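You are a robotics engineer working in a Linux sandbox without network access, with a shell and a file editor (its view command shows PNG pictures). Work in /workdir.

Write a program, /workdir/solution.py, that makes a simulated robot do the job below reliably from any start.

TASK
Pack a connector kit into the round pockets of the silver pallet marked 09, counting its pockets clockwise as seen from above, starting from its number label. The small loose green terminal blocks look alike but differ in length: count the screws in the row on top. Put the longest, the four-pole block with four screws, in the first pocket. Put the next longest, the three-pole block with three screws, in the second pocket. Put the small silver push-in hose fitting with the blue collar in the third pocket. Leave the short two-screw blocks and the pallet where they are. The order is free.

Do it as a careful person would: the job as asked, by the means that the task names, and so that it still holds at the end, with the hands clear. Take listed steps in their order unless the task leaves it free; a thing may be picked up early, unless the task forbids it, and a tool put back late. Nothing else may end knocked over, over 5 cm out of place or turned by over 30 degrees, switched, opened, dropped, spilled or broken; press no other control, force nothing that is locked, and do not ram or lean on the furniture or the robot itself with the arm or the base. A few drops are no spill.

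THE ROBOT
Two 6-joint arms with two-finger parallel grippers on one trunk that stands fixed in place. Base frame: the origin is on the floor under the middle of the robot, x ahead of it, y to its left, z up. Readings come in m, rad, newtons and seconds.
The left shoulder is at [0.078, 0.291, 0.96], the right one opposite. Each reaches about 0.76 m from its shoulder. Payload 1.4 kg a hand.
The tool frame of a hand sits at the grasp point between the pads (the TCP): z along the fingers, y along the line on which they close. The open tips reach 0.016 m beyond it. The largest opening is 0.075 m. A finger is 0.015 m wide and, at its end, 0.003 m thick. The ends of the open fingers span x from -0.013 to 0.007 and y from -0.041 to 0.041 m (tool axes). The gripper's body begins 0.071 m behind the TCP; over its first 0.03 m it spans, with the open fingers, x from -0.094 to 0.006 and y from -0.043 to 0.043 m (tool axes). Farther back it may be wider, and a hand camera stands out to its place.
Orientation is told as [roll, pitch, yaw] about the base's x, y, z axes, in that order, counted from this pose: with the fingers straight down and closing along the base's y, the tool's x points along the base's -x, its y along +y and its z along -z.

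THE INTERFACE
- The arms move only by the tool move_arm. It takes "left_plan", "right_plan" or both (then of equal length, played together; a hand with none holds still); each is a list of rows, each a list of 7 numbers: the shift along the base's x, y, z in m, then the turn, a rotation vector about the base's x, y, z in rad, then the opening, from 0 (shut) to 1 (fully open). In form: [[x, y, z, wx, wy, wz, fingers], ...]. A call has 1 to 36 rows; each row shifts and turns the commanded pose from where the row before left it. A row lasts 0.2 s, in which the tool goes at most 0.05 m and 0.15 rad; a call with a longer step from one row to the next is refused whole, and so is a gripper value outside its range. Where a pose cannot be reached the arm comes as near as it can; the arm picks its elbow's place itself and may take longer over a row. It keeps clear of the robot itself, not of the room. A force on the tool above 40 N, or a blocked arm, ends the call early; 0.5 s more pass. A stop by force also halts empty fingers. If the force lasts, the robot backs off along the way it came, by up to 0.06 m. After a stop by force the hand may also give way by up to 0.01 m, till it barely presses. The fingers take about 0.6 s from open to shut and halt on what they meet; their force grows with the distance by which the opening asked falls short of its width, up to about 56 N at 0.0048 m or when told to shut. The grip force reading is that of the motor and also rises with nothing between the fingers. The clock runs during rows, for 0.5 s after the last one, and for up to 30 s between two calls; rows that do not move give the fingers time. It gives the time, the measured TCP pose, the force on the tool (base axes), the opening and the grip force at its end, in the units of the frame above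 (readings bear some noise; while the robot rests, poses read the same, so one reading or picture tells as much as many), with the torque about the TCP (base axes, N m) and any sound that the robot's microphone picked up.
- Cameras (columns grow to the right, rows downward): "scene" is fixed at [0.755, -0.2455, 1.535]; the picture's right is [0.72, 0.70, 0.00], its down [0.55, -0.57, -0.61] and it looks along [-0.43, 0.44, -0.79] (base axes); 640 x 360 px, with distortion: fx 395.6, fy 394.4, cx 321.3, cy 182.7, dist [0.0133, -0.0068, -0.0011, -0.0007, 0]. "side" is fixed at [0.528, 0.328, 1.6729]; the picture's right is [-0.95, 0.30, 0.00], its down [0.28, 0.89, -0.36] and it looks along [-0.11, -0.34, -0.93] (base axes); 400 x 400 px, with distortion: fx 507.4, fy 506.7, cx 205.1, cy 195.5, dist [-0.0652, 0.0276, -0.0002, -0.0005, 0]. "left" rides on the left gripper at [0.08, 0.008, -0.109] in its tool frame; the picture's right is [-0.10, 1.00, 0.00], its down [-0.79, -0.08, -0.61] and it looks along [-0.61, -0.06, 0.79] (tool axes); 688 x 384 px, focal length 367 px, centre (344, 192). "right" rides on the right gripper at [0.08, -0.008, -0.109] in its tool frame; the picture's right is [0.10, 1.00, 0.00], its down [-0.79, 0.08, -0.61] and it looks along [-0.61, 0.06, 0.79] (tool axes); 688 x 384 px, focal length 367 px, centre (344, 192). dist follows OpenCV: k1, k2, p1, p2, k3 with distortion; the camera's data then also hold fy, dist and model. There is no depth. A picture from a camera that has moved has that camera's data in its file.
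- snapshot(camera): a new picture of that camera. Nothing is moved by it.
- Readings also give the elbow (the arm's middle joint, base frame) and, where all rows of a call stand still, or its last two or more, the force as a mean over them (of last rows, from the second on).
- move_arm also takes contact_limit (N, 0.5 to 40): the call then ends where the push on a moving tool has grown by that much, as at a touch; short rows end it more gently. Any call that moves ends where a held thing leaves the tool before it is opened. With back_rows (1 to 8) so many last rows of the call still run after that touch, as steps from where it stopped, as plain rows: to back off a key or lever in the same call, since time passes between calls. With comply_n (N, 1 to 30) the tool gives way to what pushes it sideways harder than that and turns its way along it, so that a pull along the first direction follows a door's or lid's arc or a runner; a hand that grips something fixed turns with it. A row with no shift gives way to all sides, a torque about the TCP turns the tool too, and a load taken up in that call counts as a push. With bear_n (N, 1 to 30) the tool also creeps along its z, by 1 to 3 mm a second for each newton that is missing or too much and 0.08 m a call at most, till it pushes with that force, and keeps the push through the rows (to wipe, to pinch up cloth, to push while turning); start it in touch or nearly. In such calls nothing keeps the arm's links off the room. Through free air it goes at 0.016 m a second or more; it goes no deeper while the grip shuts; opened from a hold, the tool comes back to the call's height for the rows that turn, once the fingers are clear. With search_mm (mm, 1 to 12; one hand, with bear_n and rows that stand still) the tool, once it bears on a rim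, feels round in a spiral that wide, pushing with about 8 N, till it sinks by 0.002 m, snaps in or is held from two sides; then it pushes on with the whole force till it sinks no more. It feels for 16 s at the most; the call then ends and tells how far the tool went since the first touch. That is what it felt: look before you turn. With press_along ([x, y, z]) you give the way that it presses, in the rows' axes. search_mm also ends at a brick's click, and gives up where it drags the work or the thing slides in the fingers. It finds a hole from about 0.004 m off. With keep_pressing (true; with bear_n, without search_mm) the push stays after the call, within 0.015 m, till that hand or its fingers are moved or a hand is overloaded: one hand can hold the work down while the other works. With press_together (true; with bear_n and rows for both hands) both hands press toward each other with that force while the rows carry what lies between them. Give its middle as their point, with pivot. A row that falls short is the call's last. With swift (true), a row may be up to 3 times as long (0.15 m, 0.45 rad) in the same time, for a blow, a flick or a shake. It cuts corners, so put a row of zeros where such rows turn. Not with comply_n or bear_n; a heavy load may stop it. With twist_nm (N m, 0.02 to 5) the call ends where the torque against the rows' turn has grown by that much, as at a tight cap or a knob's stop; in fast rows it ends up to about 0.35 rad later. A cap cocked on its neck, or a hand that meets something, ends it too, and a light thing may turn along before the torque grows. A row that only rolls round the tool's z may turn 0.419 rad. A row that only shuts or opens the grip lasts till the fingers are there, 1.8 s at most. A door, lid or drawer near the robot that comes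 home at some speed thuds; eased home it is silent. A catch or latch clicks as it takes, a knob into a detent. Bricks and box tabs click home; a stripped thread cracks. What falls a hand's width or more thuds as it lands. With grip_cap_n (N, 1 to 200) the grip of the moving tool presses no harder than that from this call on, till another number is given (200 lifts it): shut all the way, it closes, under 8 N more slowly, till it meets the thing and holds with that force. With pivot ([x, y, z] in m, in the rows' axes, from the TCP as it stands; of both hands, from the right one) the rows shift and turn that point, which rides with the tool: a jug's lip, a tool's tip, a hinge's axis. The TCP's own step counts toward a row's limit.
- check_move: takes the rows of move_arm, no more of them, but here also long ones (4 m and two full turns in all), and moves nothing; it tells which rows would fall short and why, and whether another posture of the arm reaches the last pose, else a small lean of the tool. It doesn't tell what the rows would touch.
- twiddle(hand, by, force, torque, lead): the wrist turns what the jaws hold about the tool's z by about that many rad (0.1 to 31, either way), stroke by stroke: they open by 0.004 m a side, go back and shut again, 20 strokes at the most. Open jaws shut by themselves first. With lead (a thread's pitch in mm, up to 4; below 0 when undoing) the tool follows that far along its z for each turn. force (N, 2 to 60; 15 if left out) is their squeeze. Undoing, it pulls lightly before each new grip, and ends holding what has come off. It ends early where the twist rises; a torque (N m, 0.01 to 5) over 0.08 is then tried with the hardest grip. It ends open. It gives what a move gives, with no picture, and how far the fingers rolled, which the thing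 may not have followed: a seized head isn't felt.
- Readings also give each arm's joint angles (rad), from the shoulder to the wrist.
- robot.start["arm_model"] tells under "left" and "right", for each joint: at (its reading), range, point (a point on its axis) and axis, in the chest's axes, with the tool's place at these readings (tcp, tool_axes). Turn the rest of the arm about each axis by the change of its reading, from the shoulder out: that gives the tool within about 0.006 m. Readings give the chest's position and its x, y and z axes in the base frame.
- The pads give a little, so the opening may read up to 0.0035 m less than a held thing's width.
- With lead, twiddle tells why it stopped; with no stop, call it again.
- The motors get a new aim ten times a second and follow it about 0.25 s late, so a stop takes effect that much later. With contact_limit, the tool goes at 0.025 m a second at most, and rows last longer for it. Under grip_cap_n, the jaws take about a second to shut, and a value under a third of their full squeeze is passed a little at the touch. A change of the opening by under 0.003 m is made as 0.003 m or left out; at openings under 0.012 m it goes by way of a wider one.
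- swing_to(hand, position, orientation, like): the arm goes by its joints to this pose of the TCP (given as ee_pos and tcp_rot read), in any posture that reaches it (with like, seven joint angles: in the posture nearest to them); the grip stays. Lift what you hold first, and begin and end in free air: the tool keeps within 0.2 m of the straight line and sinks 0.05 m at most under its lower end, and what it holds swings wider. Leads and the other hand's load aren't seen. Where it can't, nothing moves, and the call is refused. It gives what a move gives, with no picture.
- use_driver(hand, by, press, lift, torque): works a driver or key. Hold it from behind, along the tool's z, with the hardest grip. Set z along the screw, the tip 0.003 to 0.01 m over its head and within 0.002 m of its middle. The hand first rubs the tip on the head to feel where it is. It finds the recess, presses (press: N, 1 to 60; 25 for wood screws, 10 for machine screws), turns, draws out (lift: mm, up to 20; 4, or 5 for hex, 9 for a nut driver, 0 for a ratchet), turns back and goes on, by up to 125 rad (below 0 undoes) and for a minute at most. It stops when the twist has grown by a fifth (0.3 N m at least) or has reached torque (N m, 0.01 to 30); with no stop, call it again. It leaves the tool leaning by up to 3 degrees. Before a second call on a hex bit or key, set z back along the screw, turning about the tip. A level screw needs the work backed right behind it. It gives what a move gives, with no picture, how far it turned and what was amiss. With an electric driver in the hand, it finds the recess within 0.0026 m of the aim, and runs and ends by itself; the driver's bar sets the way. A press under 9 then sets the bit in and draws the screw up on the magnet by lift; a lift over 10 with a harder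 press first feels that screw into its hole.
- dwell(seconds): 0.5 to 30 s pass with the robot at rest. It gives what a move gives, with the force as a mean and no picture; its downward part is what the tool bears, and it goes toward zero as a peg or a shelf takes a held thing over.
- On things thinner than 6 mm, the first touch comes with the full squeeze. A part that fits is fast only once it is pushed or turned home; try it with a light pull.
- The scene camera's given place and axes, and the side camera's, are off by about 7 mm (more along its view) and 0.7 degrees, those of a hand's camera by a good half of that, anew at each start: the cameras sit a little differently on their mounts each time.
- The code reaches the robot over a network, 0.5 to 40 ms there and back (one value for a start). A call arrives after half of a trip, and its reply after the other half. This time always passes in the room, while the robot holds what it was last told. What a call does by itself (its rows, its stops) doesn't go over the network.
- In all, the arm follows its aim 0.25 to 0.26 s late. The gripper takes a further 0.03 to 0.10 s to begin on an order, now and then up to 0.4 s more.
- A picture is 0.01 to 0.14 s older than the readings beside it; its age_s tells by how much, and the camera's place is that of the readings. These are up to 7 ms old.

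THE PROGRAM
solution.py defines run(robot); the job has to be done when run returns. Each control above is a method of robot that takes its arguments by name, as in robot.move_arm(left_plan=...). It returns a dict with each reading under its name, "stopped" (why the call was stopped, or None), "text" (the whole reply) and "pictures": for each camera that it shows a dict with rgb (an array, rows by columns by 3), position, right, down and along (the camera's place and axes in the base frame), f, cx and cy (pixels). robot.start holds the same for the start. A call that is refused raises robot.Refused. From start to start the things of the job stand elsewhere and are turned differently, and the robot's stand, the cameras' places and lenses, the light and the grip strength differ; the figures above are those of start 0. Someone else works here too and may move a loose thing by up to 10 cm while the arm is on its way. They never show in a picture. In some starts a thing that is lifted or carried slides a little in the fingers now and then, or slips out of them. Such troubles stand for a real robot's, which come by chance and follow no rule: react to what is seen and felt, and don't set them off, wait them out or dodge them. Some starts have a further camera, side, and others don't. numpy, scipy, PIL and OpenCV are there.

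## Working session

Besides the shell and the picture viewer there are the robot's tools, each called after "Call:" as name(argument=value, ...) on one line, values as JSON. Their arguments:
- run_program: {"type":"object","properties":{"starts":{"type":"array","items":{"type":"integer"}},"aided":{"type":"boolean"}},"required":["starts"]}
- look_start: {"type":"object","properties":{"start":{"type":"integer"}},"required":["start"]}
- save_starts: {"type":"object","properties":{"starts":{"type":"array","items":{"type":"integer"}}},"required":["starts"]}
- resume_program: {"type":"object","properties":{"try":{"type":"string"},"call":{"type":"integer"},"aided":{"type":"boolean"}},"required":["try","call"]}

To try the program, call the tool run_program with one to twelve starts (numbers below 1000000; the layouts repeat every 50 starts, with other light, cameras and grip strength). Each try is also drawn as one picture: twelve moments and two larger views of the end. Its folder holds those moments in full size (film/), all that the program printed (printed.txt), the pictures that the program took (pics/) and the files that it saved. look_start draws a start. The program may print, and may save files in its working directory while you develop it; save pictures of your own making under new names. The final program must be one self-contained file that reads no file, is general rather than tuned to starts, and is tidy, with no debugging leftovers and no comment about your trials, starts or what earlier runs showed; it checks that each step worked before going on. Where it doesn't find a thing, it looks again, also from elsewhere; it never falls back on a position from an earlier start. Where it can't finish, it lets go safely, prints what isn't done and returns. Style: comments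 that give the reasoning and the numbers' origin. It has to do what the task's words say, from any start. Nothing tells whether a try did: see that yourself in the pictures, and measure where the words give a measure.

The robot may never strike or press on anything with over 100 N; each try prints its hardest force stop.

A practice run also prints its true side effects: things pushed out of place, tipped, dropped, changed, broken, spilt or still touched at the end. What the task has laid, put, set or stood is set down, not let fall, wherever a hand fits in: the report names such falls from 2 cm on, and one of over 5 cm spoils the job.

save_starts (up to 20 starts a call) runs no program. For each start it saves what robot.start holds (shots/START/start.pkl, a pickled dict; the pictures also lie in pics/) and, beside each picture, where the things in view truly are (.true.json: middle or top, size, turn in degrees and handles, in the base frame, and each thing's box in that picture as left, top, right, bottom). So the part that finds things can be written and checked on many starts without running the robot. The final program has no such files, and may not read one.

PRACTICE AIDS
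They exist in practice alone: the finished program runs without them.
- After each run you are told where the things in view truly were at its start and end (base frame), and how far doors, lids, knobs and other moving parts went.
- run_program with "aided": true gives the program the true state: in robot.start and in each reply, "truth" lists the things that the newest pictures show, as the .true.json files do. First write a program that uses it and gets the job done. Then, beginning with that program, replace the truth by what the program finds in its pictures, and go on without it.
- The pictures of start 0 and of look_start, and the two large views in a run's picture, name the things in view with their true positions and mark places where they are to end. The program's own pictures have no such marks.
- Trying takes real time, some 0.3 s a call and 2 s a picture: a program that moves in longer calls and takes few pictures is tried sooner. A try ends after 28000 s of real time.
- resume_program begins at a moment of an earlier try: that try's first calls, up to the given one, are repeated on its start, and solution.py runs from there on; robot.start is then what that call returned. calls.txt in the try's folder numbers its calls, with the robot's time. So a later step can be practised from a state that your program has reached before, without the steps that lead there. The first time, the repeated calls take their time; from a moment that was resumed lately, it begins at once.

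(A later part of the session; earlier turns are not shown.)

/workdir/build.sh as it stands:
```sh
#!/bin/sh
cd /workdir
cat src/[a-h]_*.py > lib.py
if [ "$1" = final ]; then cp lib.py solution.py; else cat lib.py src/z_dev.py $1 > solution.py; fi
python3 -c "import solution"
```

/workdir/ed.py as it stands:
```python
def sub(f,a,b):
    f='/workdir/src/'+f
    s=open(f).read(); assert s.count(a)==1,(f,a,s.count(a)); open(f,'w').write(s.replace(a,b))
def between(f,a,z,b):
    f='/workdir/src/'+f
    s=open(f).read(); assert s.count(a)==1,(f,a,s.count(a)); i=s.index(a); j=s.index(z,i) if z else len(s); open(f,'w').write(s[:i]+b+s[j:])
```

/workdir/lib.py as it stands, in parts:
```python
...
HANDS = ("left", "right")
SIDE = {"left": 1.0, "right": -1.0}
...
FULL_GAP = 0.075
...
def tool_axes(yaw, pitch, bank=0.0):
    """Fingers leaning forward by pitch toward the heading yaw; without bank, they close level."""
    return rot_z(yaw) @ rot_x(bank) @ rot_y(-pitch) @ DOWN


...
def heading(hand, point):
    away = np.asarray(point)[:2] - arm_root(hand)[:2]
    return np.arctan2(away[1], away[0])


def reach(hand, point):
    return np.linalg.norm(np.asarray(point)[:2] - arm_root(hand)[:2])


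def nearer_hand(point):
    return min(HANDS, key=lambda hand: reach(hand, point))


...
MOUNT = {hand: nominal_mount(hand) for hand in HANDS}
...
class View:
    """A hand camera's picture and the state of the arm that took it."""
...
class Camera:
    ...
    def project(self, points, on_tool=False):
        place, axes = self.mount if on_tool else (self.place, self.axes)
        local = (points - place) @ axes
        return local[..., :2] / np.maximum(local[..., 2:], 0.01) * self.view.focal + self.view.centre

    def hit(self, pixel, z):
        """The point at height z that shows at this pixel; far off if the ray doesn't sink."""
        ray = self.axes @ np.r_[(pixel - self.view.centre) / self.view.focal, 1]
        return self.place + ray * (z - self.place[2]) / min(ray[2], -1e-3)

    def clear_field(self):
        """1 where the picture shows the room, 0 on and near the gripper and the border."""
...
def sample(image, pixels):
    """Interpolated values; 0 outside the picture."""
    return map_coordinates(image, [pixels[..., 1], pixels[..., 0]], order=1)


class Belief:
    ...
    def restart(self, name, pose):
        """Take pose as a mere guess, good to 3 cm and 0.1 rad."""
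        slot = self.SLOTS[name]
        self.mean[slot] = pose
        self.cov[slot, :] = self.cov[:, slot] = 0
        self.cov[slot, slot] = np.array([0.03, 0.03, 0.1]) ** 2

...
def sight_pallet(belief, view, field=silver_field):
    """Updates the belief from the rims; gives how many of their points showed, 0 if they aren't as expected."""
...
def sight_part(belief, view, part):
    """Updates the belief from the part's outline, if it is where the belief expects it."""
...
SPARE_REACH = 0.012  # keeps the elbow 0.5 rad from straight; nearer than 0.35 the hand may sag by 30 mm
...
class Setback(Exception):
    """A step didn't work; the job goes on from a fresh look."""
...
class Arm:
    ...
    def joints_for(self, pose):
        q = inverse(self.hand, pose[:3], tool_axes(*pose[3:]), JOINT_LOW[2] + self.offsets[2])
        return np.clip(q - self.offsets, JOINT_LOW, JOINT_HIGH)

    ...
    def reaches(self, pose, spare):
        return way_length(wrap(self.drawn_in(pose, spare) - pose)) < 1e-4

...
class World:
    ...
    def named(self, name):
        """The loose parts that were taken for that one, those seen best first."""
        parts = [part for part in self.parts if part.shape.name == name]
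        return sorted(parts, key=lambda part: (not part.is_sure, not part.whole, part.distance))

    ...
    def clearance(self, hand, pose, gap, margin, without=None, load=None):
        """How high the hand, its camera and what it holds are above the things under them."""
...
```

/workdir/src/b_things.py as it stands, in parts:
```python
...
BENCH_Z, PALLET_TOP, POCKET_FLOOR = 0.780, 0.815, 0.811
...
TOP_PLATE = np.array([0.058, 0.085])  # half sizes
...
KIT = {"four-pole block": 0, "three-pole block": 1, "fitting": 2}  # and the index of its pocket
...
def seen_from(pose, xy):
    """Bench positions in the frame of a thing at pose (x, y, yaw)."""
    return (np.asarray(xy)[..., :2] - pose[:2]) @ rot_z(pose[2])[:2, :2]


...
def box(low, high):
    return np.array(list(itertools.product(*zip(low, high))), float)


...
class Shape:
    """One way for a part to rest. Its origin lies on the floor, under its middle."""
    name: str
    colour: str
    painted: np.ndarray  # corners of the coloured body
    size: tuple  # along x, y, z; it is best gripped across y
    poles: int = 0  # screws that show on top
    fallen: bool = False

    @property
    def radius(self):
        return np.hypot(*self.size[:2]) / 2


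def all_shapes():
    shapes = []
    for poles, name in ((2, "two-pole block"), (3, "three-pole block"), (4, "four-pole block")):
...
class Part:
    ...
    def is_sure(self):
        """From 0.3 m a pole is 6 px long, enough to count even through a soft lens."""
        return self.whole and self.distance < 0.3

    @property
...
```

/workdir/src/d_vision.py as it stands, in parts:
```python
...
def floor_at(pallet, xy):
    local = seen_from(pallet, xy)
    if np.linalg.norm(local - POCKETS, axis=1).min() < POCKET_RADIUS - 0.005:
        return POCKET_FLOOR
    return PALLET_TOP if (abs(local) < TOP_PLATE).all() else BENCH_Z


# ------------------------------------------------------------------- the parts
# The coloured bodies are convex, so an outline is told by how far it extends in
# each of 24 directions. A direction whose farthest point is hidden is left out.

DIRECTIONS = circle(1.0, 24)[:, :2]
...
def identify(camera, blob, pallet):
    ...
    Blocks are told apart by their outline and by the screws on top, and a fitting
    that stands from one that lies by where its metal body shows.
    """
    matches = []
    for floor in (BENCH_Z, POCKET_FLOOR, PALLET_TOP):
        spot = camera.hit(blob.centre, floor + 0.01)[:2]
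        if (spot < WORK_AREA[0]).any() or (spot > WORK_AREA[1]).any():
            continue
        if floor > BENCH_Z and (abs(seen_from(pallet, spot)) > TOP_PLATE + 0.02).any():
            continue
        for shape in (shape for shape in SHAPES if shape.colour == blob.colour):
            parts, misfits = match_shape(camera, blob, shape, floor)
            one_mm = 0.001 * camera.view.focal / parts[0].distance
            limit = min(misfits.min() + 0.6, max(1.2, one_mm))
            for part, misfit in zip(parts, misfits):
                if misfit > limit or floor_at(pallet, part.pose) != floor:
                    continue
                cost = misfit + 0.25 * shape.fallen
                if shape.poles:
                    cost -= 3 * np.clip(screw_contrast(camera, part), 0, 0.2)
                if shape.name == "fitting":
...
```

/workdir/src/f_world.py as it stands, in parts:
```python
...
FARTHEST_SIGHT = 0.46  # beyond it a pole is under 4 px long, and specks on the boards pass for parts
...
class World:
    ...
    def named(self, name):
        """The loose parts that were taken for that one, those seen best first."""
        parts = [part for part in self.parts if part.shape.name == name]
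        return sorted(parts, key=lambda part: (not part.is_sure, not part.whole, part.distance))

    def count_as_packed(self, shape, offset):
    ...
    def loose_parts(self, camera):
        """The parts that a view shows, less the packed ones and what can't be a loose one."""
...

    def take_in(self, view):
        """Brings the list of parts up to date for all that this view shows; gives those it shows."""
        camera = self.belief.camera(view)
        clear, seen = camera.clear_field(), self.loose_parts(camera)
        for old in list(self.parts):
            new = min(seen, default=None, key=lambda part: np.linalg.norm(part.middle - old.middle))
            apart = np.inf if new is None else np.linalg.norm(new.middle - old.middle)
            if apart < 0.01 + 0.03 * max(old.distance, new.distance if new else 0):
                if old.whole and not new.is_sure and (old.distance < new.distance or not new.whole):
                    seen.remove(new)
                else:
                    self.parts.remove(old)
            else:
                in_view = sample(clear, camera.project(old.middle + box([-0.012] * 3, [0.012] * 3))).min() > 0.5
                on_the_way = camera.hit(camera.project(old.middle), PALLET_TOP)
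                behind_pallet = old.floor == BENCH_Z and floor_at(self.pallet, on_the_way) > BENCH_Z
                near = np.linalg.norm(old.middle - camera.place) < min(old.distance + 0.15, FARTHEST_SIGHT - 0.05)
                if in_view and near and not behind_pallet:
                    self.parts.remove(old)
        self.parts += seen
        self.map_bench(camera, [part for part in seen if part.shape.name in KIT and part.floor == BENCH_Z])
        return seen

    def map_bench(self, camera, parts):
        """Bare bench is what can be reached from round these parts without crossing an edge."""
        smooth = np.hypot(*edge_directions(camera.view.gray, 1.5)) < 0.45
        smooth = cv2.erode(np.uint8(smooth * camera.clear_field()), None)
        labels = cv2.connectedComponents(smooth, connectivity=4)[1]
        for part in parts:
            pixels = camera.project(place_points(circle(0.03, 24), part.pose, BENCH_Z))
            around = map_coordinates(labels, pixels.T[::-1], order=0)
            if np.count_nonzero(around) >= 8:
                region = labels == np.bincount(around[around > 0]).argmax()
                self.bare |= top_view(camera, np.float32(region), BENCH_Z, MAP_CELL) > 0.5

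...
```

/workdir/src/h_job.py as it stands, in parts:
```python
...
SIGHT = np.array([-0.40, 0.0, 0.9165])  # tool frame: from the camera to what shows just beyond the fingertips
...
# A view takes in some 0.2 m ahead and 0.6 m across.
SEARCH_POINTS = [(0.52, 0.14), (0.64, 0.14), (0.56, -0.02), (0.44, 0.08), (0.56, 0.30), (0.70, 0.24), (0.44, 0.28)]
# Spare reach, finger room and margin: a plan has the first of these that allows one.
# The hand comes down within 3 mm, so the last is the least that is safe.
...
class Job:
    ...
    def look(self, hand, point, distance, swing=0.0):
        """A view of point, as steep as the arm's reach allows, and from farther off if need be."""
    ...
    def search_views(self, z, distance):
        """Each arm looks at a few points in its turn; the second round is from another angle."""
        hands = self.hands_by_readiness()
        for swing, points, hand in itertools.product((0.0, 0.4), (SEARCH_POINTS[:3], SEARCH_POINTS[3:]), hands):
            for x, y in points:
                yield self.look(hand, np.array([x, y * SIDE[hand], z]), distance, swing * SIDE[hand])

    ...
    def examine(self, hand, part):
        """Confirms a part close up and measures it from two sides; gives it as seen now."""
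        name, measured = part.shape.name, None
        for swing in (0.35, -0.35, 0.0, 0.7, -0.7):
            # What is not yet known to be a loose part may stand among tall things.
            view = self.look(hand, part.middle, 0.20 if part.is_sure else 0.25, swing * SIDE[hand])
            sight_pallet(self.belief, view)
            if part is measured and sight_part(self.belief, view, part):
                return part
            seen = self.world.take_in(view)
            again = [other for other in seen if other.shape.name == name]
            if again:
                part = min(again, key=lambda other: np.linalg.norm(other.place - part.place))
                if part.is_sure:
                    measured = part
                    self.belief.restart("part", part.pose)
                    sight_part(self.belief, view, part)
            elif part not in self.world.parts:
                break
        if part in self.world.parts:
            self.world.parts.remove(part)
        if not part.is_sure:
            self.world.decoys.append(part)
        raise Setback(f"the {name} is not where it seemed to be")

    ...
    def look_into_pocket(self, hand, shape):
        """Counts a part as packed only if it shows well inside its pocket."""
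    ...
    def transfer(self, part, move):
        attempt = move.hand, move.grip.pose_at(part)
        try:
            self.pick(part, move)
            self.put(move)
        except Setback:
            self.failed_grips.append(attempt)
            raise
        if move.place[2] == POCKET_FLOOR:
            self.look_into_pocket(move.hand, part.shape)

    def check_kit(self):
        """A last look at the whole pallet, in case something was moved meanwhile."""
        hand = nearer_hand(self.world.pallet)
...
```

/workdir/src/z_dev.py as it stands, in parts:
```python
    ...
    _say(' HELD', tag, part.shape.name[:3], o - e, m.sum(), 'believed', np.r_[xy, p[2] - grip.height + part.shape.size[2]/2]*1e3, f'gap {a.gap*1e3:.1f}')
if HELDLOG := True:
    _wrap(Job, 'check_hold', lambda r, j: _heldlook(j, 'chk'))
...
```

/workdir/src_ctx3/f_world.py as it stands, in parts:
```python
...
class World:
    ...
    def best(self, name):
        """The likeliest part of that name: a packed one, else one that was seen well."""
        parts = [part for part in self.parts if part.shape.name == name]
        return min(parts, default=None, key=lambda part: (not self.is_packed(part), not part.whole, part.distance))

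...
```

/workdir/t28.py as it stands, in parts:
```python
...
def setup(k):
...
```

```bash
cd /workdir && python3 - <<'E'
from ed import *
sub('b_things.py','''        """From 0.3 m a pole is 6 px long, enough to count even through a soft lens."""
        return self.whole and self.distance < 0.3
''','''        """From 0.3 m a pole is 6 px long; a wrong count then leads by under 0.3 px, a right one by about 1."""
        return self.whole and self.distance < 0.3 and self.lead > 0.35
''')
sub('d_vision.py','''        if floor > BENCH_Z and (abs(seen_from(pallet, spot)) > TOP_PLATE + 0.02).any():
            continue
''','''        if floor > BENCH_Z and (abs(seen_from(pallet, spot)) > TOP_PLATE + 0.02).any():
            continue
        if floor == BENCH_Z and behind_pallet(camera, pallet, blob.centre):
            continue
''')
sub('d_vision.py','''    return PALLET_TOP if (abs(local) < TOP_PLATE).all() else BENCH_Z
''','''    return PALLET_TOP if (abs(local) < TOP_PLATE).all() else BENCH_Z


def behind_pallet(camera, pallet, pixel):
    """Whether the pallet hides the bench at this pixel."""
    return (abs(seen_from(pallet, camera.hit(pixel, PALLET_TOP))) < TOP_PLATE - 0.003).all()
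''')
between('f_world.py','''    def take_in(self, view):''','''    def map_bench''','''    def forget(self, part):
        self.parts = [other for other in self.parts if other is not part]

    def take_in(self, view):
        """Brings the list of parts up to date for all that this view shows; gives those it shows best."""
        camera = self.belief.camera(view)
        clear, seen = camera.clear_field(), self.loose_parts(camera)
        for old in self.parts:
            new = min(seen, default=None, key=lambda part: np.linalg.norm(part.middle - old.middle))
            if new and np.linalg.norm(new.middle - old.middle) < 0.01 + 0.03 * max(old.distance, new.distance):
                if new.is_sure or not old.whole or new.doubt < old.doubt:
                    self.forget(old)
                else:
                    seen.remove(new)
            else:
                in_view = sample(clear, camera.project(old.middle + box([-0.012] * 3, [0.012] * 3))).min() > 0.5
                hidden = old.floor == BENCH_Z and behind_pallet(camera, self.pallet, camera.project(old.place))
                near = np.linalg.norm(old.middle - camera.place) < min(old.distance + 0.15, FARTHEST_SIGHT - 0.05)
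                if in_view and near and not hidden:
                    self.forget(old)
        self.parts += seen
        self.map_bench(camera, [part for part in seen if part.shape.name in KIT and part.floor == BENCH_Z])
        return seen

''')
sub('f_world.py','''        parts = [part for part in self.parts if part.shape.name == name]
        return sorted(parts, key=lambda part: (not part.is_sure, not part.whole, part.distance))
''','''        return sorted((part for part in self.parts if part.shape.name == name), key=lambda part: part.doubt)
''')
sub('b_things.py','''    @property
    def is_round(self):''','''    @property
    def doubt(self):
        """Ranks sightings, the best first."""
        return not self.is_sure, not self.whole, self.distance

    @property
    def is_round(self):''')
E
grep -h "STOP\|SOUND" runs/01[1-7]*/log.txt | cut -c8-200 | sort | uniq -c | sort -rn | head
```

```text
      1 STOP stopped in row 5 (right hand): the force on the tool passed its limit at 40 N (the readings are from after the stop); the commanded pose is now the measured one []
      1 STOP stopped in row 17 (right hand): the force on the tool passed its limit at 40 N (the readings are from after the stop); the commanded pose is now the measured one []
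```

```bash
cd /workdir && ./build.sh && python3 t22.py 011_start25 33 35 31
```

```text
(no output)
```

View /workdir/v/m.png

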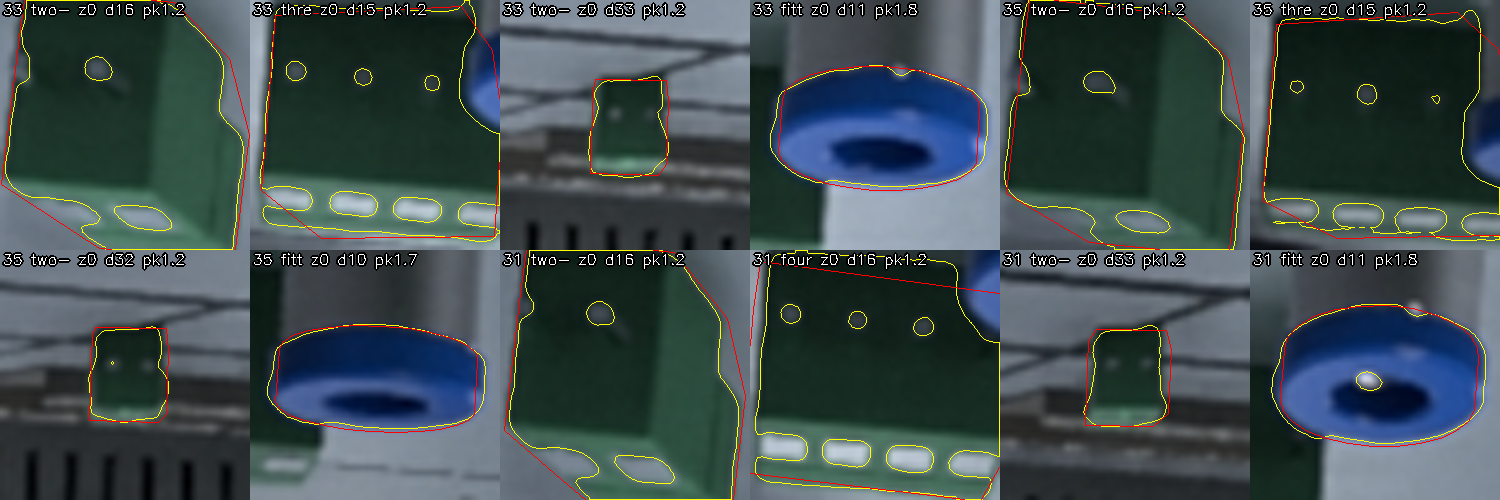

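```bash
cd /workdir && python3 - <<'E'
from ed import *
between('h_job.py','''    def find_part(self, name):''','''    # ---- handling parts''','''    def recount(self, names):
        """Views of the blocks that pass a test, up to three of each, until their screws are surely counted."""
        for part in [part for part in self.world.parts if part.shape.colour == "green" and names(part)]:
            hand = nearer_hand(part.pose)
            for swing in (0.0, 0.5, -0.5):
                self.world.forget(part)
                yield self.look(hand, part.middle, 0.25, swing)
                part = next((new for new in self.world.parts if np.linalg.norm(new.place - part.place) < 0.025), None)
                if part is None or part.is_sure:
                    break

    def find_part(self, name):
        """Looks over the bench, from one place after the other, until such a part shows."""
        views = self.search(name)
        while not self.world.named(name):
            if not (view := next(views, None)):
                self.lost.add(name)
                return
            self.take_in(view)

    def examine(self, hand, part):
        """Confirms a part close up and measures it from two sides; gives it as seen now."""
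        name, measured = part.shape.name, None
        for swing in (0.35, -0.35, 0.0, 0.7, -0.7):
            # What is not yet known to be a loose part may stand among tall things.
            view = self.look(hand, part.middle, 0.20 if part.is_sure else 0.25, swing * SIDE[hand])
            sight_pallet(self.belief, view)
            if part is measured and sight_part(self.belief, view, part):
                return part
            again = [other for other in self.world.take_in(view) if other.shape.name == name]
            if again:
                self.world.forget(part)
                part = min(again, key=lambda other: np.linalg.norm(other.place - part.place))
                if part.is_sure:
                    measured = part
                    self.belief.restart("part", part.pose)
                    sight_part(self.belief, view, part)
            elif part not in self.world.parts:
                break
        self.world.forget(part)
        if not part.is_sure:
            self.world.decoys.append(part)
        raise Setback(f"the {name} is not where it seemed to be")

''')
between('h_job.py','''    def recount(self, names):''','''    def find_part(self, name):''','''    def search(self, name):
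        """Views that may show a missing part, the likeliest first."""
        if name in self.last_places:
            # It may have been moved by 0.1 m, or have fallen and rolled.
            place = self.last_places[name]
            for swing in (0.0, 0.5, -0.5):
                yield self.look(nearer_hand(place), place, 0.30, swing)
        checked = []
        for view in self.search_views(BENCH_Z, 0.33):
            yield view
        
''')
E
echo
```

```text
(no output)
```

```bash
cd /workdir && python3 - <<'E'
from ed import *
between('h_job.py','''    def search(self, name):''','''    def examine(self, hand, part):''','''    def recount(self, block):
        """Looks at a block afresh, from up to three sides, until the count of its screws is sure."""
        for swing in (0.0, 0.5, -0.5):
            self.world.forget(block)
            seen = self.take_in(self.look(nearer_hand(block.pose), block.middle, 0.25, swing))
            block = next((part for part in seen if np.linalg.norm(part.place - block.place) < 0.025), None)
            if block is None or block.is_sure:
                return

    def find_part(self, name):
        """Looks over the bench, from one place after the other, until such a part shows."""
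        views, counted = self.search_views(BENCH_Z, 0.33), []
        while not self.world.named(name):
            # From afar, or partly hidden, a block may have been taken for a shorter one.
            blocks = [part for part in self.world.parts if name != "fitting" and part.shape.colour == "green"
                      and all(np.linalg.norm(part.place - spot) > 0.03 for spot in counted)]
            if blocks:
                block = max(blocks, key=lambda part: (part.shape.size[1], not part.is_sure))
                counted.append(block.place)
                self.recount(block)
            elif view := next(views, None):
                self.take_in(view)
            else:
                self.lost.add(name)
                return

''')
sub('h_job.py','''            self.look_into_pocket(move.hand, part.shape)

''','''            self.look_into_pocket(move.hand, part.shape)
        self.lost.clear()  # this part may have hidden them

''')
sub('h_job.py','''        self.world.parts.remove(part)
        self.held =''','''        self.world.forget(part)
        self.held =''')
E
./build.sh; cat > t38.py <<'E'
from t28 import *
def cover(points,swings=(0,.4)):
    j,T=setup(19);j.parked=set();j.held=None
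    xs,ys=np.meshgrid(np.arange(.36,.79,.03),np.arange(-.42,.43,.06));P=np.dstack([xs,ys,np.full_like(xs,.787)])
    cnt=np.zeros(xs.shape,int);dm=np.full(xs.shape,9.)
    for swing,hand,(x,y) in itertools.product(swings,HANDS,points):
        arm=j.arms[hand];point=np.array([x,y*SIDE[hand],BENCH_Z]);yaw=heading(hand,point)+swing*SIDE[hand]
        for away,pitch in itertools.product(.33*1.1**np.arange(12),np.radians(np.arange(6,43,3))):
            pose=np.r_[point-tool_axes(yaw,pitch)@(MOUNT[hand][0]+away*SIGHT),yaw,pitch,0]
            if arm.reaches(pose,SPARE_REACH) and j.world.clearance(hand,pose,FULL_GAP,.015)>.025: break
        v=View.__new__(View);v.hand=hand;v.gap=.075;v.focal=367;v.centre=np.array([343.5,191.5]);v.q=arm.joints_for(pose);v.gray=np.zeros((384,688))
        c=j.belief.camera(v);cl=c.clear_field();cl=cv2.erode(cl,np.ones((15,15),np.uint8))
        ok=sample(cl,c.project(P))>.5;d=np.linalg.norm(P-c.place,axis=2)
        cnt+=ok&(d<.42);dm=np.minimum(dm,np.where(ok,d,9))
    for i in range(len(xs)):
        print(f'{ys[i,0]:5.2f}',*[f"{cnt[i,k]:2d}/{min(dm[i,k]*100,99):2.0f}" if reach(nearer_hand(P[i,k]),P[i,k])<.77 else '  .  ' for k in range(xs.shape[1])])
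    print('     ',*[f'{x:5.2f}' for x in xs[0]])
cover(SEARCH_POINTS)
cover([(0.52, 0.14), (0.64, 0.14), (0.56, -0.02), (0.72,0.06),(0.44, 0.08), (0.56, 0.30), (0.72, 0.24), (0.44, 0.28)])
E
python3 t38.py
```

```text
-0.42  1/35  2/33  2/34  3/33  2/34  3/32  3/34  2/35  2/36  2/37  2/34  2/35  2/37  1/40  1/42
-0.36  1/32  2/31  2/32  2/34  4/31  4/31  5/32  4/34  5/32  5/33  5/31  4/33  3/35  1/38  1/40
-0.30  1/30  2/30  3/31  4/33  5/35  7/30  7/31  8/33  6/28  7/28  7/30  6/32  3/34  3/37  2/39
-0.24  1/30  3/30  4/31  5/31  7/29  9/29  9/31  8/31  6/30  7/28  7/30  4/32  3/34  3/36  2/39
-0.18  3/31  5/30  4/31  7/30  9/30  9/32  8/31 10/28  8/27  8/27  6/29  6/31  4/33  3/36  2/38
-0.12  3/34  6/30  7/31  9/29 11/30  8/32 11/32 12/28 11/30 13/27 10/29  6/31  4/33  3/36  1/38
-0.06  6/29  6/30  7/31 10/30 12/28 13/29 14/29 16/28 13/30 11/32  9/30  6/33  4/35  3/37  1/39
 0.00  4/31  8/32  6/33  8/32 12/27 14/29 12/31 12/30 10/32 10/34  6/36  6/35  4/37  2/39   .  
 0.06  6/29  6/30  7/31 10/30 12/28 13/29 14/29 16/28 13/30 11/32  9/30  6/33  4/35  3/37  1/39
 0.12  3/34  6/30  7/31  9/29 11/30  8/32 11/32 12/28 11/30 13/27 10/29  6/31  4/33  3/36  1/38
 0.18  3/31  5/30  4/31  7/30  9/30  9/32  8/31 10/28  8/27  8/27  6/29  6/31  4/33  3/36  2/38
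 0.24  1/30  3/30  4/31  5/31  7/29  9/29  9/31  8/31  6/30  7/28  7/30  4/32  3/34  3/36  2/39
 0.30  1/30  2/30  3/31  4/33  5/35  7/30  7/31  8/33  6/28  7/28  7/30  6/32  3/34  3/37  2/39
 0.36  1/32  2/31  2/32  2/34  4/31  4/31  5/32  4/34  5/32  5/33  5/31  4/33  3/35  1/38  1/40
 0.42  1/35  2/33  2/34  3/33  2/34  3/32  3/34  2/35  2/36  2/37  2/34  2/35  2/37  1/40  1/42
       0.36  0.39  0.42  0.45  0.48  0.51  0.54  0.57  0.60  0.63  0.66  0.69  0.72  0.75  0.78
-0.42  1/35  2/33  2/34  3/33  2/34  3/32  3/34  2/35  2/35  2/36  1/38  2/34  2/36  1/38  1/41
-0.36  1/32  2/31  2/32  2/34  4/31  4/31  5/32  4/34  5/31  5/32  5/30  4/32  3/34  2/36  1/39
-0.30  1/30  2/30  3/31  4/33  5/35  7/30  7/31  8/33  5/35  6/29  7/28  7/30  4/33  3/35  2/38
-0.24  1/30  3/30  4/31  5/31  7/29  9/29  9/31  8/31  6/30  8/26  8/28  5/30  5/33  5/35  3/37
-0.18  3/31  5/30  4/31  7/30  9/30  9/32  8/31 10/28  8/30  9/27  8/27  9/29  7/31  6/34  4/36
-0.12  3/34  6/30  7/31  9/29 11/30  8/32 11/32 13/28 13/28 15/26 14/27 10/29  8/31  7/34  4/36
-0.06  6/29  6/30  7/31 10/30 12/28 13/29 14/29 16/28 15/25 15/25 13/28 10/30  8/33  7/35  5/37
 0.00  4/31  8/32  6/33  8/32 12/27 14/29 12/31 12/30 12/27 14/26 10/28 10/30 10/33  6/36   .  
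 0.06  6/29  6/30  7/31 10/30 12/28 13/29 14/29 16/28 15/25 15/25 13/28 10/30  8/33  7/35  5/37
 0.12  3/34  6/30  7/31  9/29 11/30  8/32 11/32 13/28 13/28 15/26 14/27 10/29  8/31  7/34  4/36
 0.18  3/31  5/30  4/31  7/30  9/30  9/32  8/31 10/28  8/30  9/27  8/27  9/29  7/31  6/34  4/36
 0.24  1/30  3/30  4/31  5/31  7/29  9/29  9/31  8/31  6/30  8/26  8/28  5/30  5/33  5/35  3/37
 0.30  1/30  2/30  3/31  4/33  5/35  7/30  7/31  8/33  5/35  6/29  7/28  7/30  4/33  3/35  2/38
 0.36  1/32  2/31  2/32  2/34  4/31  4/31  5/32  4/34  5/31  5/32  5/30  4/32  3/34  2/36  1/39
 0.42  1/35  2/33  2/34  3/33  2/34  3/32  3/34  2/35  2/35  2/36  1/38  2/34  2/36  1/38  1/41
       0.36  0.39  0.42  0.45  0.48  0.51  0.54  0.57  0.60  0.63  0.66  0.69  0.72  0.75  0.78
```

```bash
cd /workdir && python3 - <<'E'
from ed import *
between('h_job.py','''SEARCH_POINTS = [''','''# Spare reach''','''SEARCH_POINTS = [[(0.52, 0.14), (0.64, 0.14), (0.72, 0.06), (0.56, -0.02)],
                 [(0.44, 0.08), (0.56, 0.30), (0.72, 0.24), (0.44, 0.28)]]
''')
sub('h_job.py','''(SEARCH_POINTS[:3], SEARCH_POINTS[3:])''','''SEARCH_POINTS''')
sub('z_dev.py','HELDLOG := True','HELDLOG := False')
E
./build.sh
```

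```text
(no output)
```

Call:
run_program(starts=[19,35,31,32,33,34,36,37,38,39], aided=true)

```text
start 19: the program ran to its end; ended at 304 s after 122 calls; force stops 0; side effects: none; picture: runs/018_start19/film.png
truly, at the start (base frame, m): four-pole terminal block middle [0.686, -0.06, 0.787], turned -90.0 degrees; front right pocket of pallet nine top [0.546, 0.195, 0.811], turned 170.0 degrees; three-pole terminal block middle [0.596, -0.04, 0.787], turned -90.0 degrees; front left pocket of pallet nine top [0.615, 0.182, 0.811], turned 170.0 degrees; push-in fitting middle [0.573, -0.187, 0.79], turned -93.0 degrees; rear left pocket of pallet nine top [0.594, 0.065, 0.811], turned 170.0 degrees; conveyor pallet middle [0.569, 0.137, 0.797], turned 170.0 degrees
truly, at the end (base frame, m): four-pole terminal block middle [0.551, 0.194, 0.819], turned -103.0 degrees; front right pocket of pallet nine top [0.546, 0.195, 0.811], turned 170.0 degrees; three-pole terminal block middle [0.546, 0.029, 0.787], turned -90.0 degrees; front left pocket of pallet nine top [0.615, 0.182, 0.811], turned 170.0 degrees; push-in fitting middle [0.593, 0.067, 0.821], turned -53.0 degrees; rear left pocket of pallet nine top [0.594, 0.065, 0.811], turned 170.0 degrees; conveyor pallet middle [0.569, 0.137, 0.797], turned 170.0 degrees
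Setback: the three-pole block is not where it was.
Not done, as no arm has a clear way to what is left. Not packed: three-pole block.
VERDICT four 5.3/819 thre 167.3/787 push 2.0/821
t=304.4 calls=121 pics=36 cpu=65

start 35: the program ran to its end; ended at 214 s after 114 calls; force stops 0; side effects: none; picture: runs/018_start35/film.png
truly, at the start (base frame, m): four-pole terminal block middle [0.686, -0.06, 0.787], turned -90.0 degrees; front right pocket of pallet nine top [0.494, 0.15, 0.811], turned -175.0 degrees; three-pole terminal block middle [0.596, -0.04, 0.787], turned -90.0 degrees; front left pocket of pallet nine top [0.563, 0.156, 0.811], turned -175.0 degrees; push-in fitting middle [0.627, 0.007, 0.79], turned -85.0 degrees; rear left pocket of pallet nine top [0.574, 0.038, 0.811], turned -175.0 degrees; conveyor pallet middle [0.531, 0.101, 0.797], turned -175.0 degrees
truly, at the end (base frame, m): four-pole terminal block middle [0.491, 0.149, 0.818], turned -43.0 degrees; front right pocket of pallet nine top [0.494, 0.15, 0.811], turned -175.0 degrees; three-pole terminal block middle [0.561, 0.158, 0.818], turned -106.0 degrees; front left pocket of pallet nine top [0.563, 0.156, 0.811], turned -175.0 degrees; push-in fitting middle [0.574, 0.038, 0.821], turned -84.0 degrees; rear left pocket of pallet nine top [0.574, 0.038, 0.811], turned -175.0 degrees; conveyor pallet middle [0.531, 0.101, 0.797], turned -175.0 degrees
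The kit is packed.
VERDICT four 2.9/818 thre 3.0/818 push 0.5/821
t=213.7 calls=113 pics=33 cpu=14

start 31: the program ran to its end; ended at 192 s after 112 calls; force stops 0; side effects: none; picture: runs/018_start31/film.png
truly, at the start (base frame, m): four-pole terminal block middle [0.586, -0.01, 0.787], turned -90.0 degrees; front right pocket of pallet nine top [0.549, 0.199, 0.811], turned -29.0 degrees; three-pole terminal block middle [0.496, 0.01, 0.787], turned -90.0 degrees; front left pocket of pallet nine top [0.488, 0.232, 0.811], turned -29.0 degrees; push-in fitting middle [0.415, 0.036, 0.79], turned -11.0 degrees; rear left pocket of pallet nine top [0.545, 0.337, 0.811], turned -29.0 degrees; conveyor pallet middle [0.545, 0.261, 0.797], turned -29.0 degrees; capacitor middle [0.692, 0.202, 0.796], turned -87.0 degrees; relay middle [0.692, 0.277, 0.791], turned -87.0 degrees; circuit board middle [0.705, 0.24, 0.783], turned -87.0 degrees
truly, at the end (base frame, m): four-pole terminal block middle [0.549, 0.203, 0.818], turned -101.0 degrees; front right pocket of pallet nine top [0.549, 0.199, 0.811], turned -29.0 degrees; three-pole terminal block middle [0.488, 0.234, 0.818], turned -98.0 degrees; front left pocket of pallet nine top [0.488, 0.232, 0.811], turned -29.0 degrees; push-in fitting middle [0.544, 0.336, 0.821], turned 32.0 degrees; rear left pocket of pallet nine top [0.545, 0.337, 0.811], turned -29.0 degrees; conveyor pallet middle [0.545, 0.261, 0.797], turned -29.0 degrees
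The kit is packed.
VERDICT four 3.3/818 thre 0.7/818 push 1.5/821
t=192.4 calls=111 pics=33 cpu=9

start 32: the program ran to its end; ended at 384 s after 206 calls; force stops 0; side effects: none; picture: runs/018_start32/film.png
truly, at the start (base frame, m): four-pole terminal block middle [0.636, -0.06, 0.787], turned -90.0 degrees; front right pocket of pallet nine top [0.598, 0.277, 0.811], turned 111.0 degrees; three-pole terminal block middle [0.546, -0.04, 0.787], turned -90.0 degrees; front left pocket of pallet nine top [0.623, 0.212, 0.811], turned 111.0 degrees; push-in fitting middle [0.542, -0.15, 0.79], turned -178.0 degrees; rear left pocket of pallet nine top [0.512, 0.169, 0.811], turned 111.0 degrees; conveyor pallet middle [0.561, 0.227, 0.797], turned 111.0 degrees
truly, at the end (base frame, m): four-pole terminal block middle [0.595, 0.277, 0.818], turned -92.0 degrees; front right pocket of pallet nine top [0.598, 0.277, 0.811], turned 111.0 degrees; three-pole terminal block middle [0.62, 0.213, 0.818], turned -100.0 degrees; front left pocket of pallet nine top [0.623, 0.212, 0.811], turned 111.0 degrees; push-in fitting middle [0.512, 0.171, 0.821], turned 168.0 degrees; rear left pocket of pallet nine top [0.512, 0.169, 0.811], turned 111.0 degrees; conveyor pallet middle [0.561, 0.227, 0.797], turned 111.0 degrees
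Setback: the three-pole block is not where it seemed to be.
The kit is packed.
VERDICT four 2.8/818 thre 3.2/818 push 2.2/821
t=383.8 calls=205 pics=55 cpu=18

start 33: the program ran to its end; ended at 443 s after 234 calls; force stops 0; side effects: none; picture: runs/018_start33/film.png
truly, at the start (base frame, m): four-pole terminal block middle [0.636, -0.06, 0.787], turned -90.0 degrees; front right pocket of pallet nine top [0.537, 0.094, 0.811], turned -65.0 degrees; three-pole terminal block middle [0.546, -0.04, 0.787], turned -90.0 degrees; front left pocket of pallet nine top [0.507, 0.157, 0.811], turned -65.0 degrees; push-in fitting middle [0.517, -0.255, 0.79], turned 176.0 degrees; rear left pocket of pallet nine top [0.615, 0.208, 0.811], turned -65.0 degrees; conveyor pallet middle [0.57, 0.146, 0.797], turned -65.0 degrees
truly, at the end (base frame, m): four-pole terminal block middle [0.535, 0.095, 0.818], turned -114.0 degrees; front right pocket of pallet nine top [0.537, 0.094, 0.811], turned -64.0 degrees; three-pole terminal block middle [0.505, 0.158, 0.818], turned -108.0 degrees; front left pocket of pallet nine top [0.507, 0.157, 0.811], turned -64.0 degrees; push-in fitting middle [0.614, 0.208, 0.821], turned -160.0 degrees; rear left pocket of pallet nine top [0.615, 0.208, 0.811], turned -64.0 degrees; conveyor pallet middle [0.57, 0.146, 0.797], turned -64.0 degrees
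Setback: the four-pole block is not where it seemed to be.
Setback: the four-pole block is not where it was.
Setback: the four-pole block is not where it was.
Setback: the four-pole block is not where it was.
Setback: the four-pole block is not where it was.
Setback: the four-pole block is not where it was.
Setback: the four-pole block is not where it was.
The kit is packed.
VERDICT four 3.0/818 thre 2.8/818 push 0.4/821
t=442.5 calls=233 pics=72 cpu=32

start 34: the program ran to its end; ended at 208 s after 123 calls; force stops 0; side effects: none; picture: runs/018_start34/film.png
truly, at the start (base frame, m): four-pole terminal block middle [0.586, -0.06, 0.787], turned -90.0 degrees; front right pocket of pallet nine top [0.582, 0.168, 0.811], turned -13.0 degrees; three-pole terminal block middle [0.496, -0.04, 0.787], turned -90.0 degrees; front left pocket of pallet nine top [0.514, 0.184, 0.811], turned -13.0 degrees; push-in fitting middle [0.5, -0.095, 0.79], turned 96.0 degrees; rear left pocket of pallet nine top [0.542, 0.3, 0.811], turned -13.0 degrees; conveyor pallet middle [0.562, 0.226, 0.797], turned -13.0 degrees; capacitor middle [0.692, 0.152, 0.796], turned -87.0 degrees
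truly, at the end (base frame, m): four-pole terminal block middle [0.582, 0.169, 0.818], turned -104.0 degrees; front right pocket of pallet nine top [0.582, 0.168, 0.811], turned -13.0 degrees; three-pole terminal block middle [0.518, 0.185, 0.818], turned -105.0 degrees; front left pocket of pallet nine top [0.514, 0.184, 0.811], turned -13.0 degrees; push-in fitting middle [0.546, 0.3, 0.821], turned 166.0 degrees; rear left pocket of pallet nine top [0.542, 0.3, 0.811], turned -13.0 degrees; conveyor pallet middle [0.562, 0.226, 0.797], turned -13.0 degrees; coil spring middle [0.694, -0.43, 0.792], turned -70.0 degrees
The kit is packed.
VERDICT four 1.0/818 thre 3.8/818 push 5.0/821
t=208.1 calls=122 pics=35 cpu=9

start 36: the program ran to its end; ended at 235 s after 131 calls; force stops 0; side effects: none; picture: runs/018_start36/film.png
truly, at the start (base frame, m): four-pole terminal block middle [0.636, -0.06, 0.787], turned -90.0 degrees; front right pocket of pallet nine top [0.535, 0.19, 0.811], turned -173.0 degrees; three-pole terminal block middle [0.546, -0.04, 0.787], turned -90.0 degrees; front left pocket of pallet nine top [0.605, 0.198, 0.811], turned -173.0 degrees; push-in fitting middle [0.438, -0.174, 0.79], turned 29.0 degrees; rear left pocket of pallet nine top [0.619, 0.08, 0.811], turned -173.0 degrees; conveyor pallet middle [0.574, 0.142, 0.797], turned -173.0 degrees
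truly, at the end (base frame, m): four-pole terminal block middle [0.533, 0.187, 0.818], turned -44.0 degrees; front right pocket of pallet nine top [0.535, 0.19, 0.811], turned -173.0 degrees; three-pole terminal block middle [0.603, 0.198, 0.818], turned -100.0 degrees; front left pocket of pallet nine top [0.605, 0.198, 0.811], turned -173.0 degrees; push-in fitting middle [0.615, 0.084, 0.821], turned 63.0 degrees; rear left pocket of pallet nine top [0.619, 0.08, 0.811], turned -173.0 degrees; conveyor pallet middle [0.574, 0.142, 0.797], turned -173.0 degrees
The kit is packed.
VERDICT four 3.3/818 thre 1.2/818 push 5.1/821
t=235.4 calls=130 pics=42 cpu=16

start 37: the program ran to its end; ended at 257 s after 141 calls; force stops 0; side effects: none; picture: runs/018_start37/film.png
truly, at the start (base frame, m): four-pole terminal block middle [0.636, -0.01, 0.787], turned -90.0 degrees; front right pocket of pallet nine top [0.55, 0.148, 0.811], turned -51.0 degrees; three-pole terminal block middle [0.546, 0.01, 0.787], turned -90.0 degrees; front left pocket of pallet nine top [0.506, 0.203, 0.811], turned -51.0 degrees; push-in fitting middle [0.536, -0.207, 0.79], turned -61.0 degrees; rear left pocket of pallet nine top [0.598, 0.278, 0.811], turned -51.0 degrees; conveyor pallet middle [0.57, 0.207, 0.797], turned -51.0 degrees
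truly, at the end (base frame, m): four-pole terminal block middle [0.546, 0.147, 0.818], turned -48.0 degrees; front right pocket of pallet nine top [0.55, 0.148, 0.811], turned -51.0 degrees; three-pole terminal block middle [0.506, 0.205, 0.818], turned -103.0 degrees; front left pocket of pallet nine top [0.506, 0.203, 0.811], turned -51.0 degrees; push-in fitting middle [0.598, 0.279, 0.821], turned -32.0 degrees; rear left pocket of pallet nine top [0.598, 0.278, 0.811], turned -51.0 degrees; conveyor pallet middle [0.57, 0.207, 0.797], turned -51.0 degrees
The kit is packed.
VERDICT four 4.7/818 thre 2.1/818 push 1.6/821
t=256.7 calls=140 pics=40 cpu=13

start 38: the program ran to its end; ended at 237 s after 136 calls; force stops 0; side effects: none; picture: runs/018_start38/film.png
truly, at the start (base frame, m): four-pole terminal block middle [0.636, -0.06, 0.787], turned -90.0 degrees; front right pocket of pallet nine top [0.626, 0.207, 0.811], turned 33.0 degrees; three-pole terminal block middle [0.546, -0.04, 0.787], turned -90.0 degrees; front left pocket of pallet nine top [0.567, 0.169, 0.811], turned 33.0 degrees; push-in fitting middle [0.462, -0.093, 0.79], turned 56.0 degrees; rear left pocket of pallet nine top [0.502, 0.269, 0.811], turned 33.0 degrees; conveyor pallet middle [0.57, 0.233, 0.797], turned 33.0 degrees
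truly, at the end (base frame, m): four-pole terminal block middle [0.624, 0.208, 0.818], turned -100.0 degrees; front right pocket of pallet nine top [0.626, 0.207, 0.811], turned 33.0 degrees; three-pole terminal block middle [0.565, 0.169, 0.818], turned -105.0 degrees; front left pocket of pallet nine top [0.567, 0.169, 0.811], turned 33.0 degrees; push-in fitting middle [0.503, 0.269, 0.821], turned 84.0 degrees; rear left pocket of pallet nine top [0.502, 0.269, 0.811], turned 33.0 degrees; conveyor pallet middle [0.57, 0.233, 0.797], turned 33.0 degrees
The kit is packed.
VERDICT four 1.9/818 thre 2.4/818 push 0.3/821
t=237.2 calls=135 pics=40 cpu=13

start 39: the program ran to its end; ended at 210 s after 115 calls; force stops 0; side effects: none; picture: runs/018_start39/film.png
truly, at the start (base frame, m): four-pole terminal block middle [0.636, -0.01, 0.787], turned -90.0 degrees; front right pocket of pallet nine top [0.513, 0.236, 0.811], turned 150.0 degrees; three-pole terminal block middle [0.546, 0.01, 0.787], turned -90.0 degrees; front left pocket of pallet nine top [0.574, 0.201, 0.811], turned 150.0 degrees; push-in fitting middle [0.592, 0.013, 0.79], turned 154.0 degrees; rear left pocket of pallet nine top [0.515, 0.098, 0.811], turned 150.0 degrees; conveyor pallet middle [0.516, 0.174, 0.797], turned 150.0 degrees
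truly, at the end (base frame, m): four-pole terminal block middle [0.508, 0.236, 0.818], turned -98.0 degrees; front right pocket of pallet nine top [0.513, 0.236, 0.811], turned 150.0 degrees; three-pole terminal block middle [0.572, 0.202, 0.818], turned -102.0 degrees; front left pocket of pallet nine top [0.574, 0.201, 0.811], turned 150.0 degrees; push-in fitting middle [0.515, 0.099, 0.821], turned 166.0 degrees; rear left pocket of pallet nine top [0.515, 0.098, 0.811], turned 150.0 degrees; conveyor pallet middle [0.516, 0.174, 0.797], turned 150.0 degrees
The kit is packed.
VERDICT four 5.6/818 thre 2.3/818 push 1.1/821
t=209.7 calls=114 pics=33 cpu=10
```

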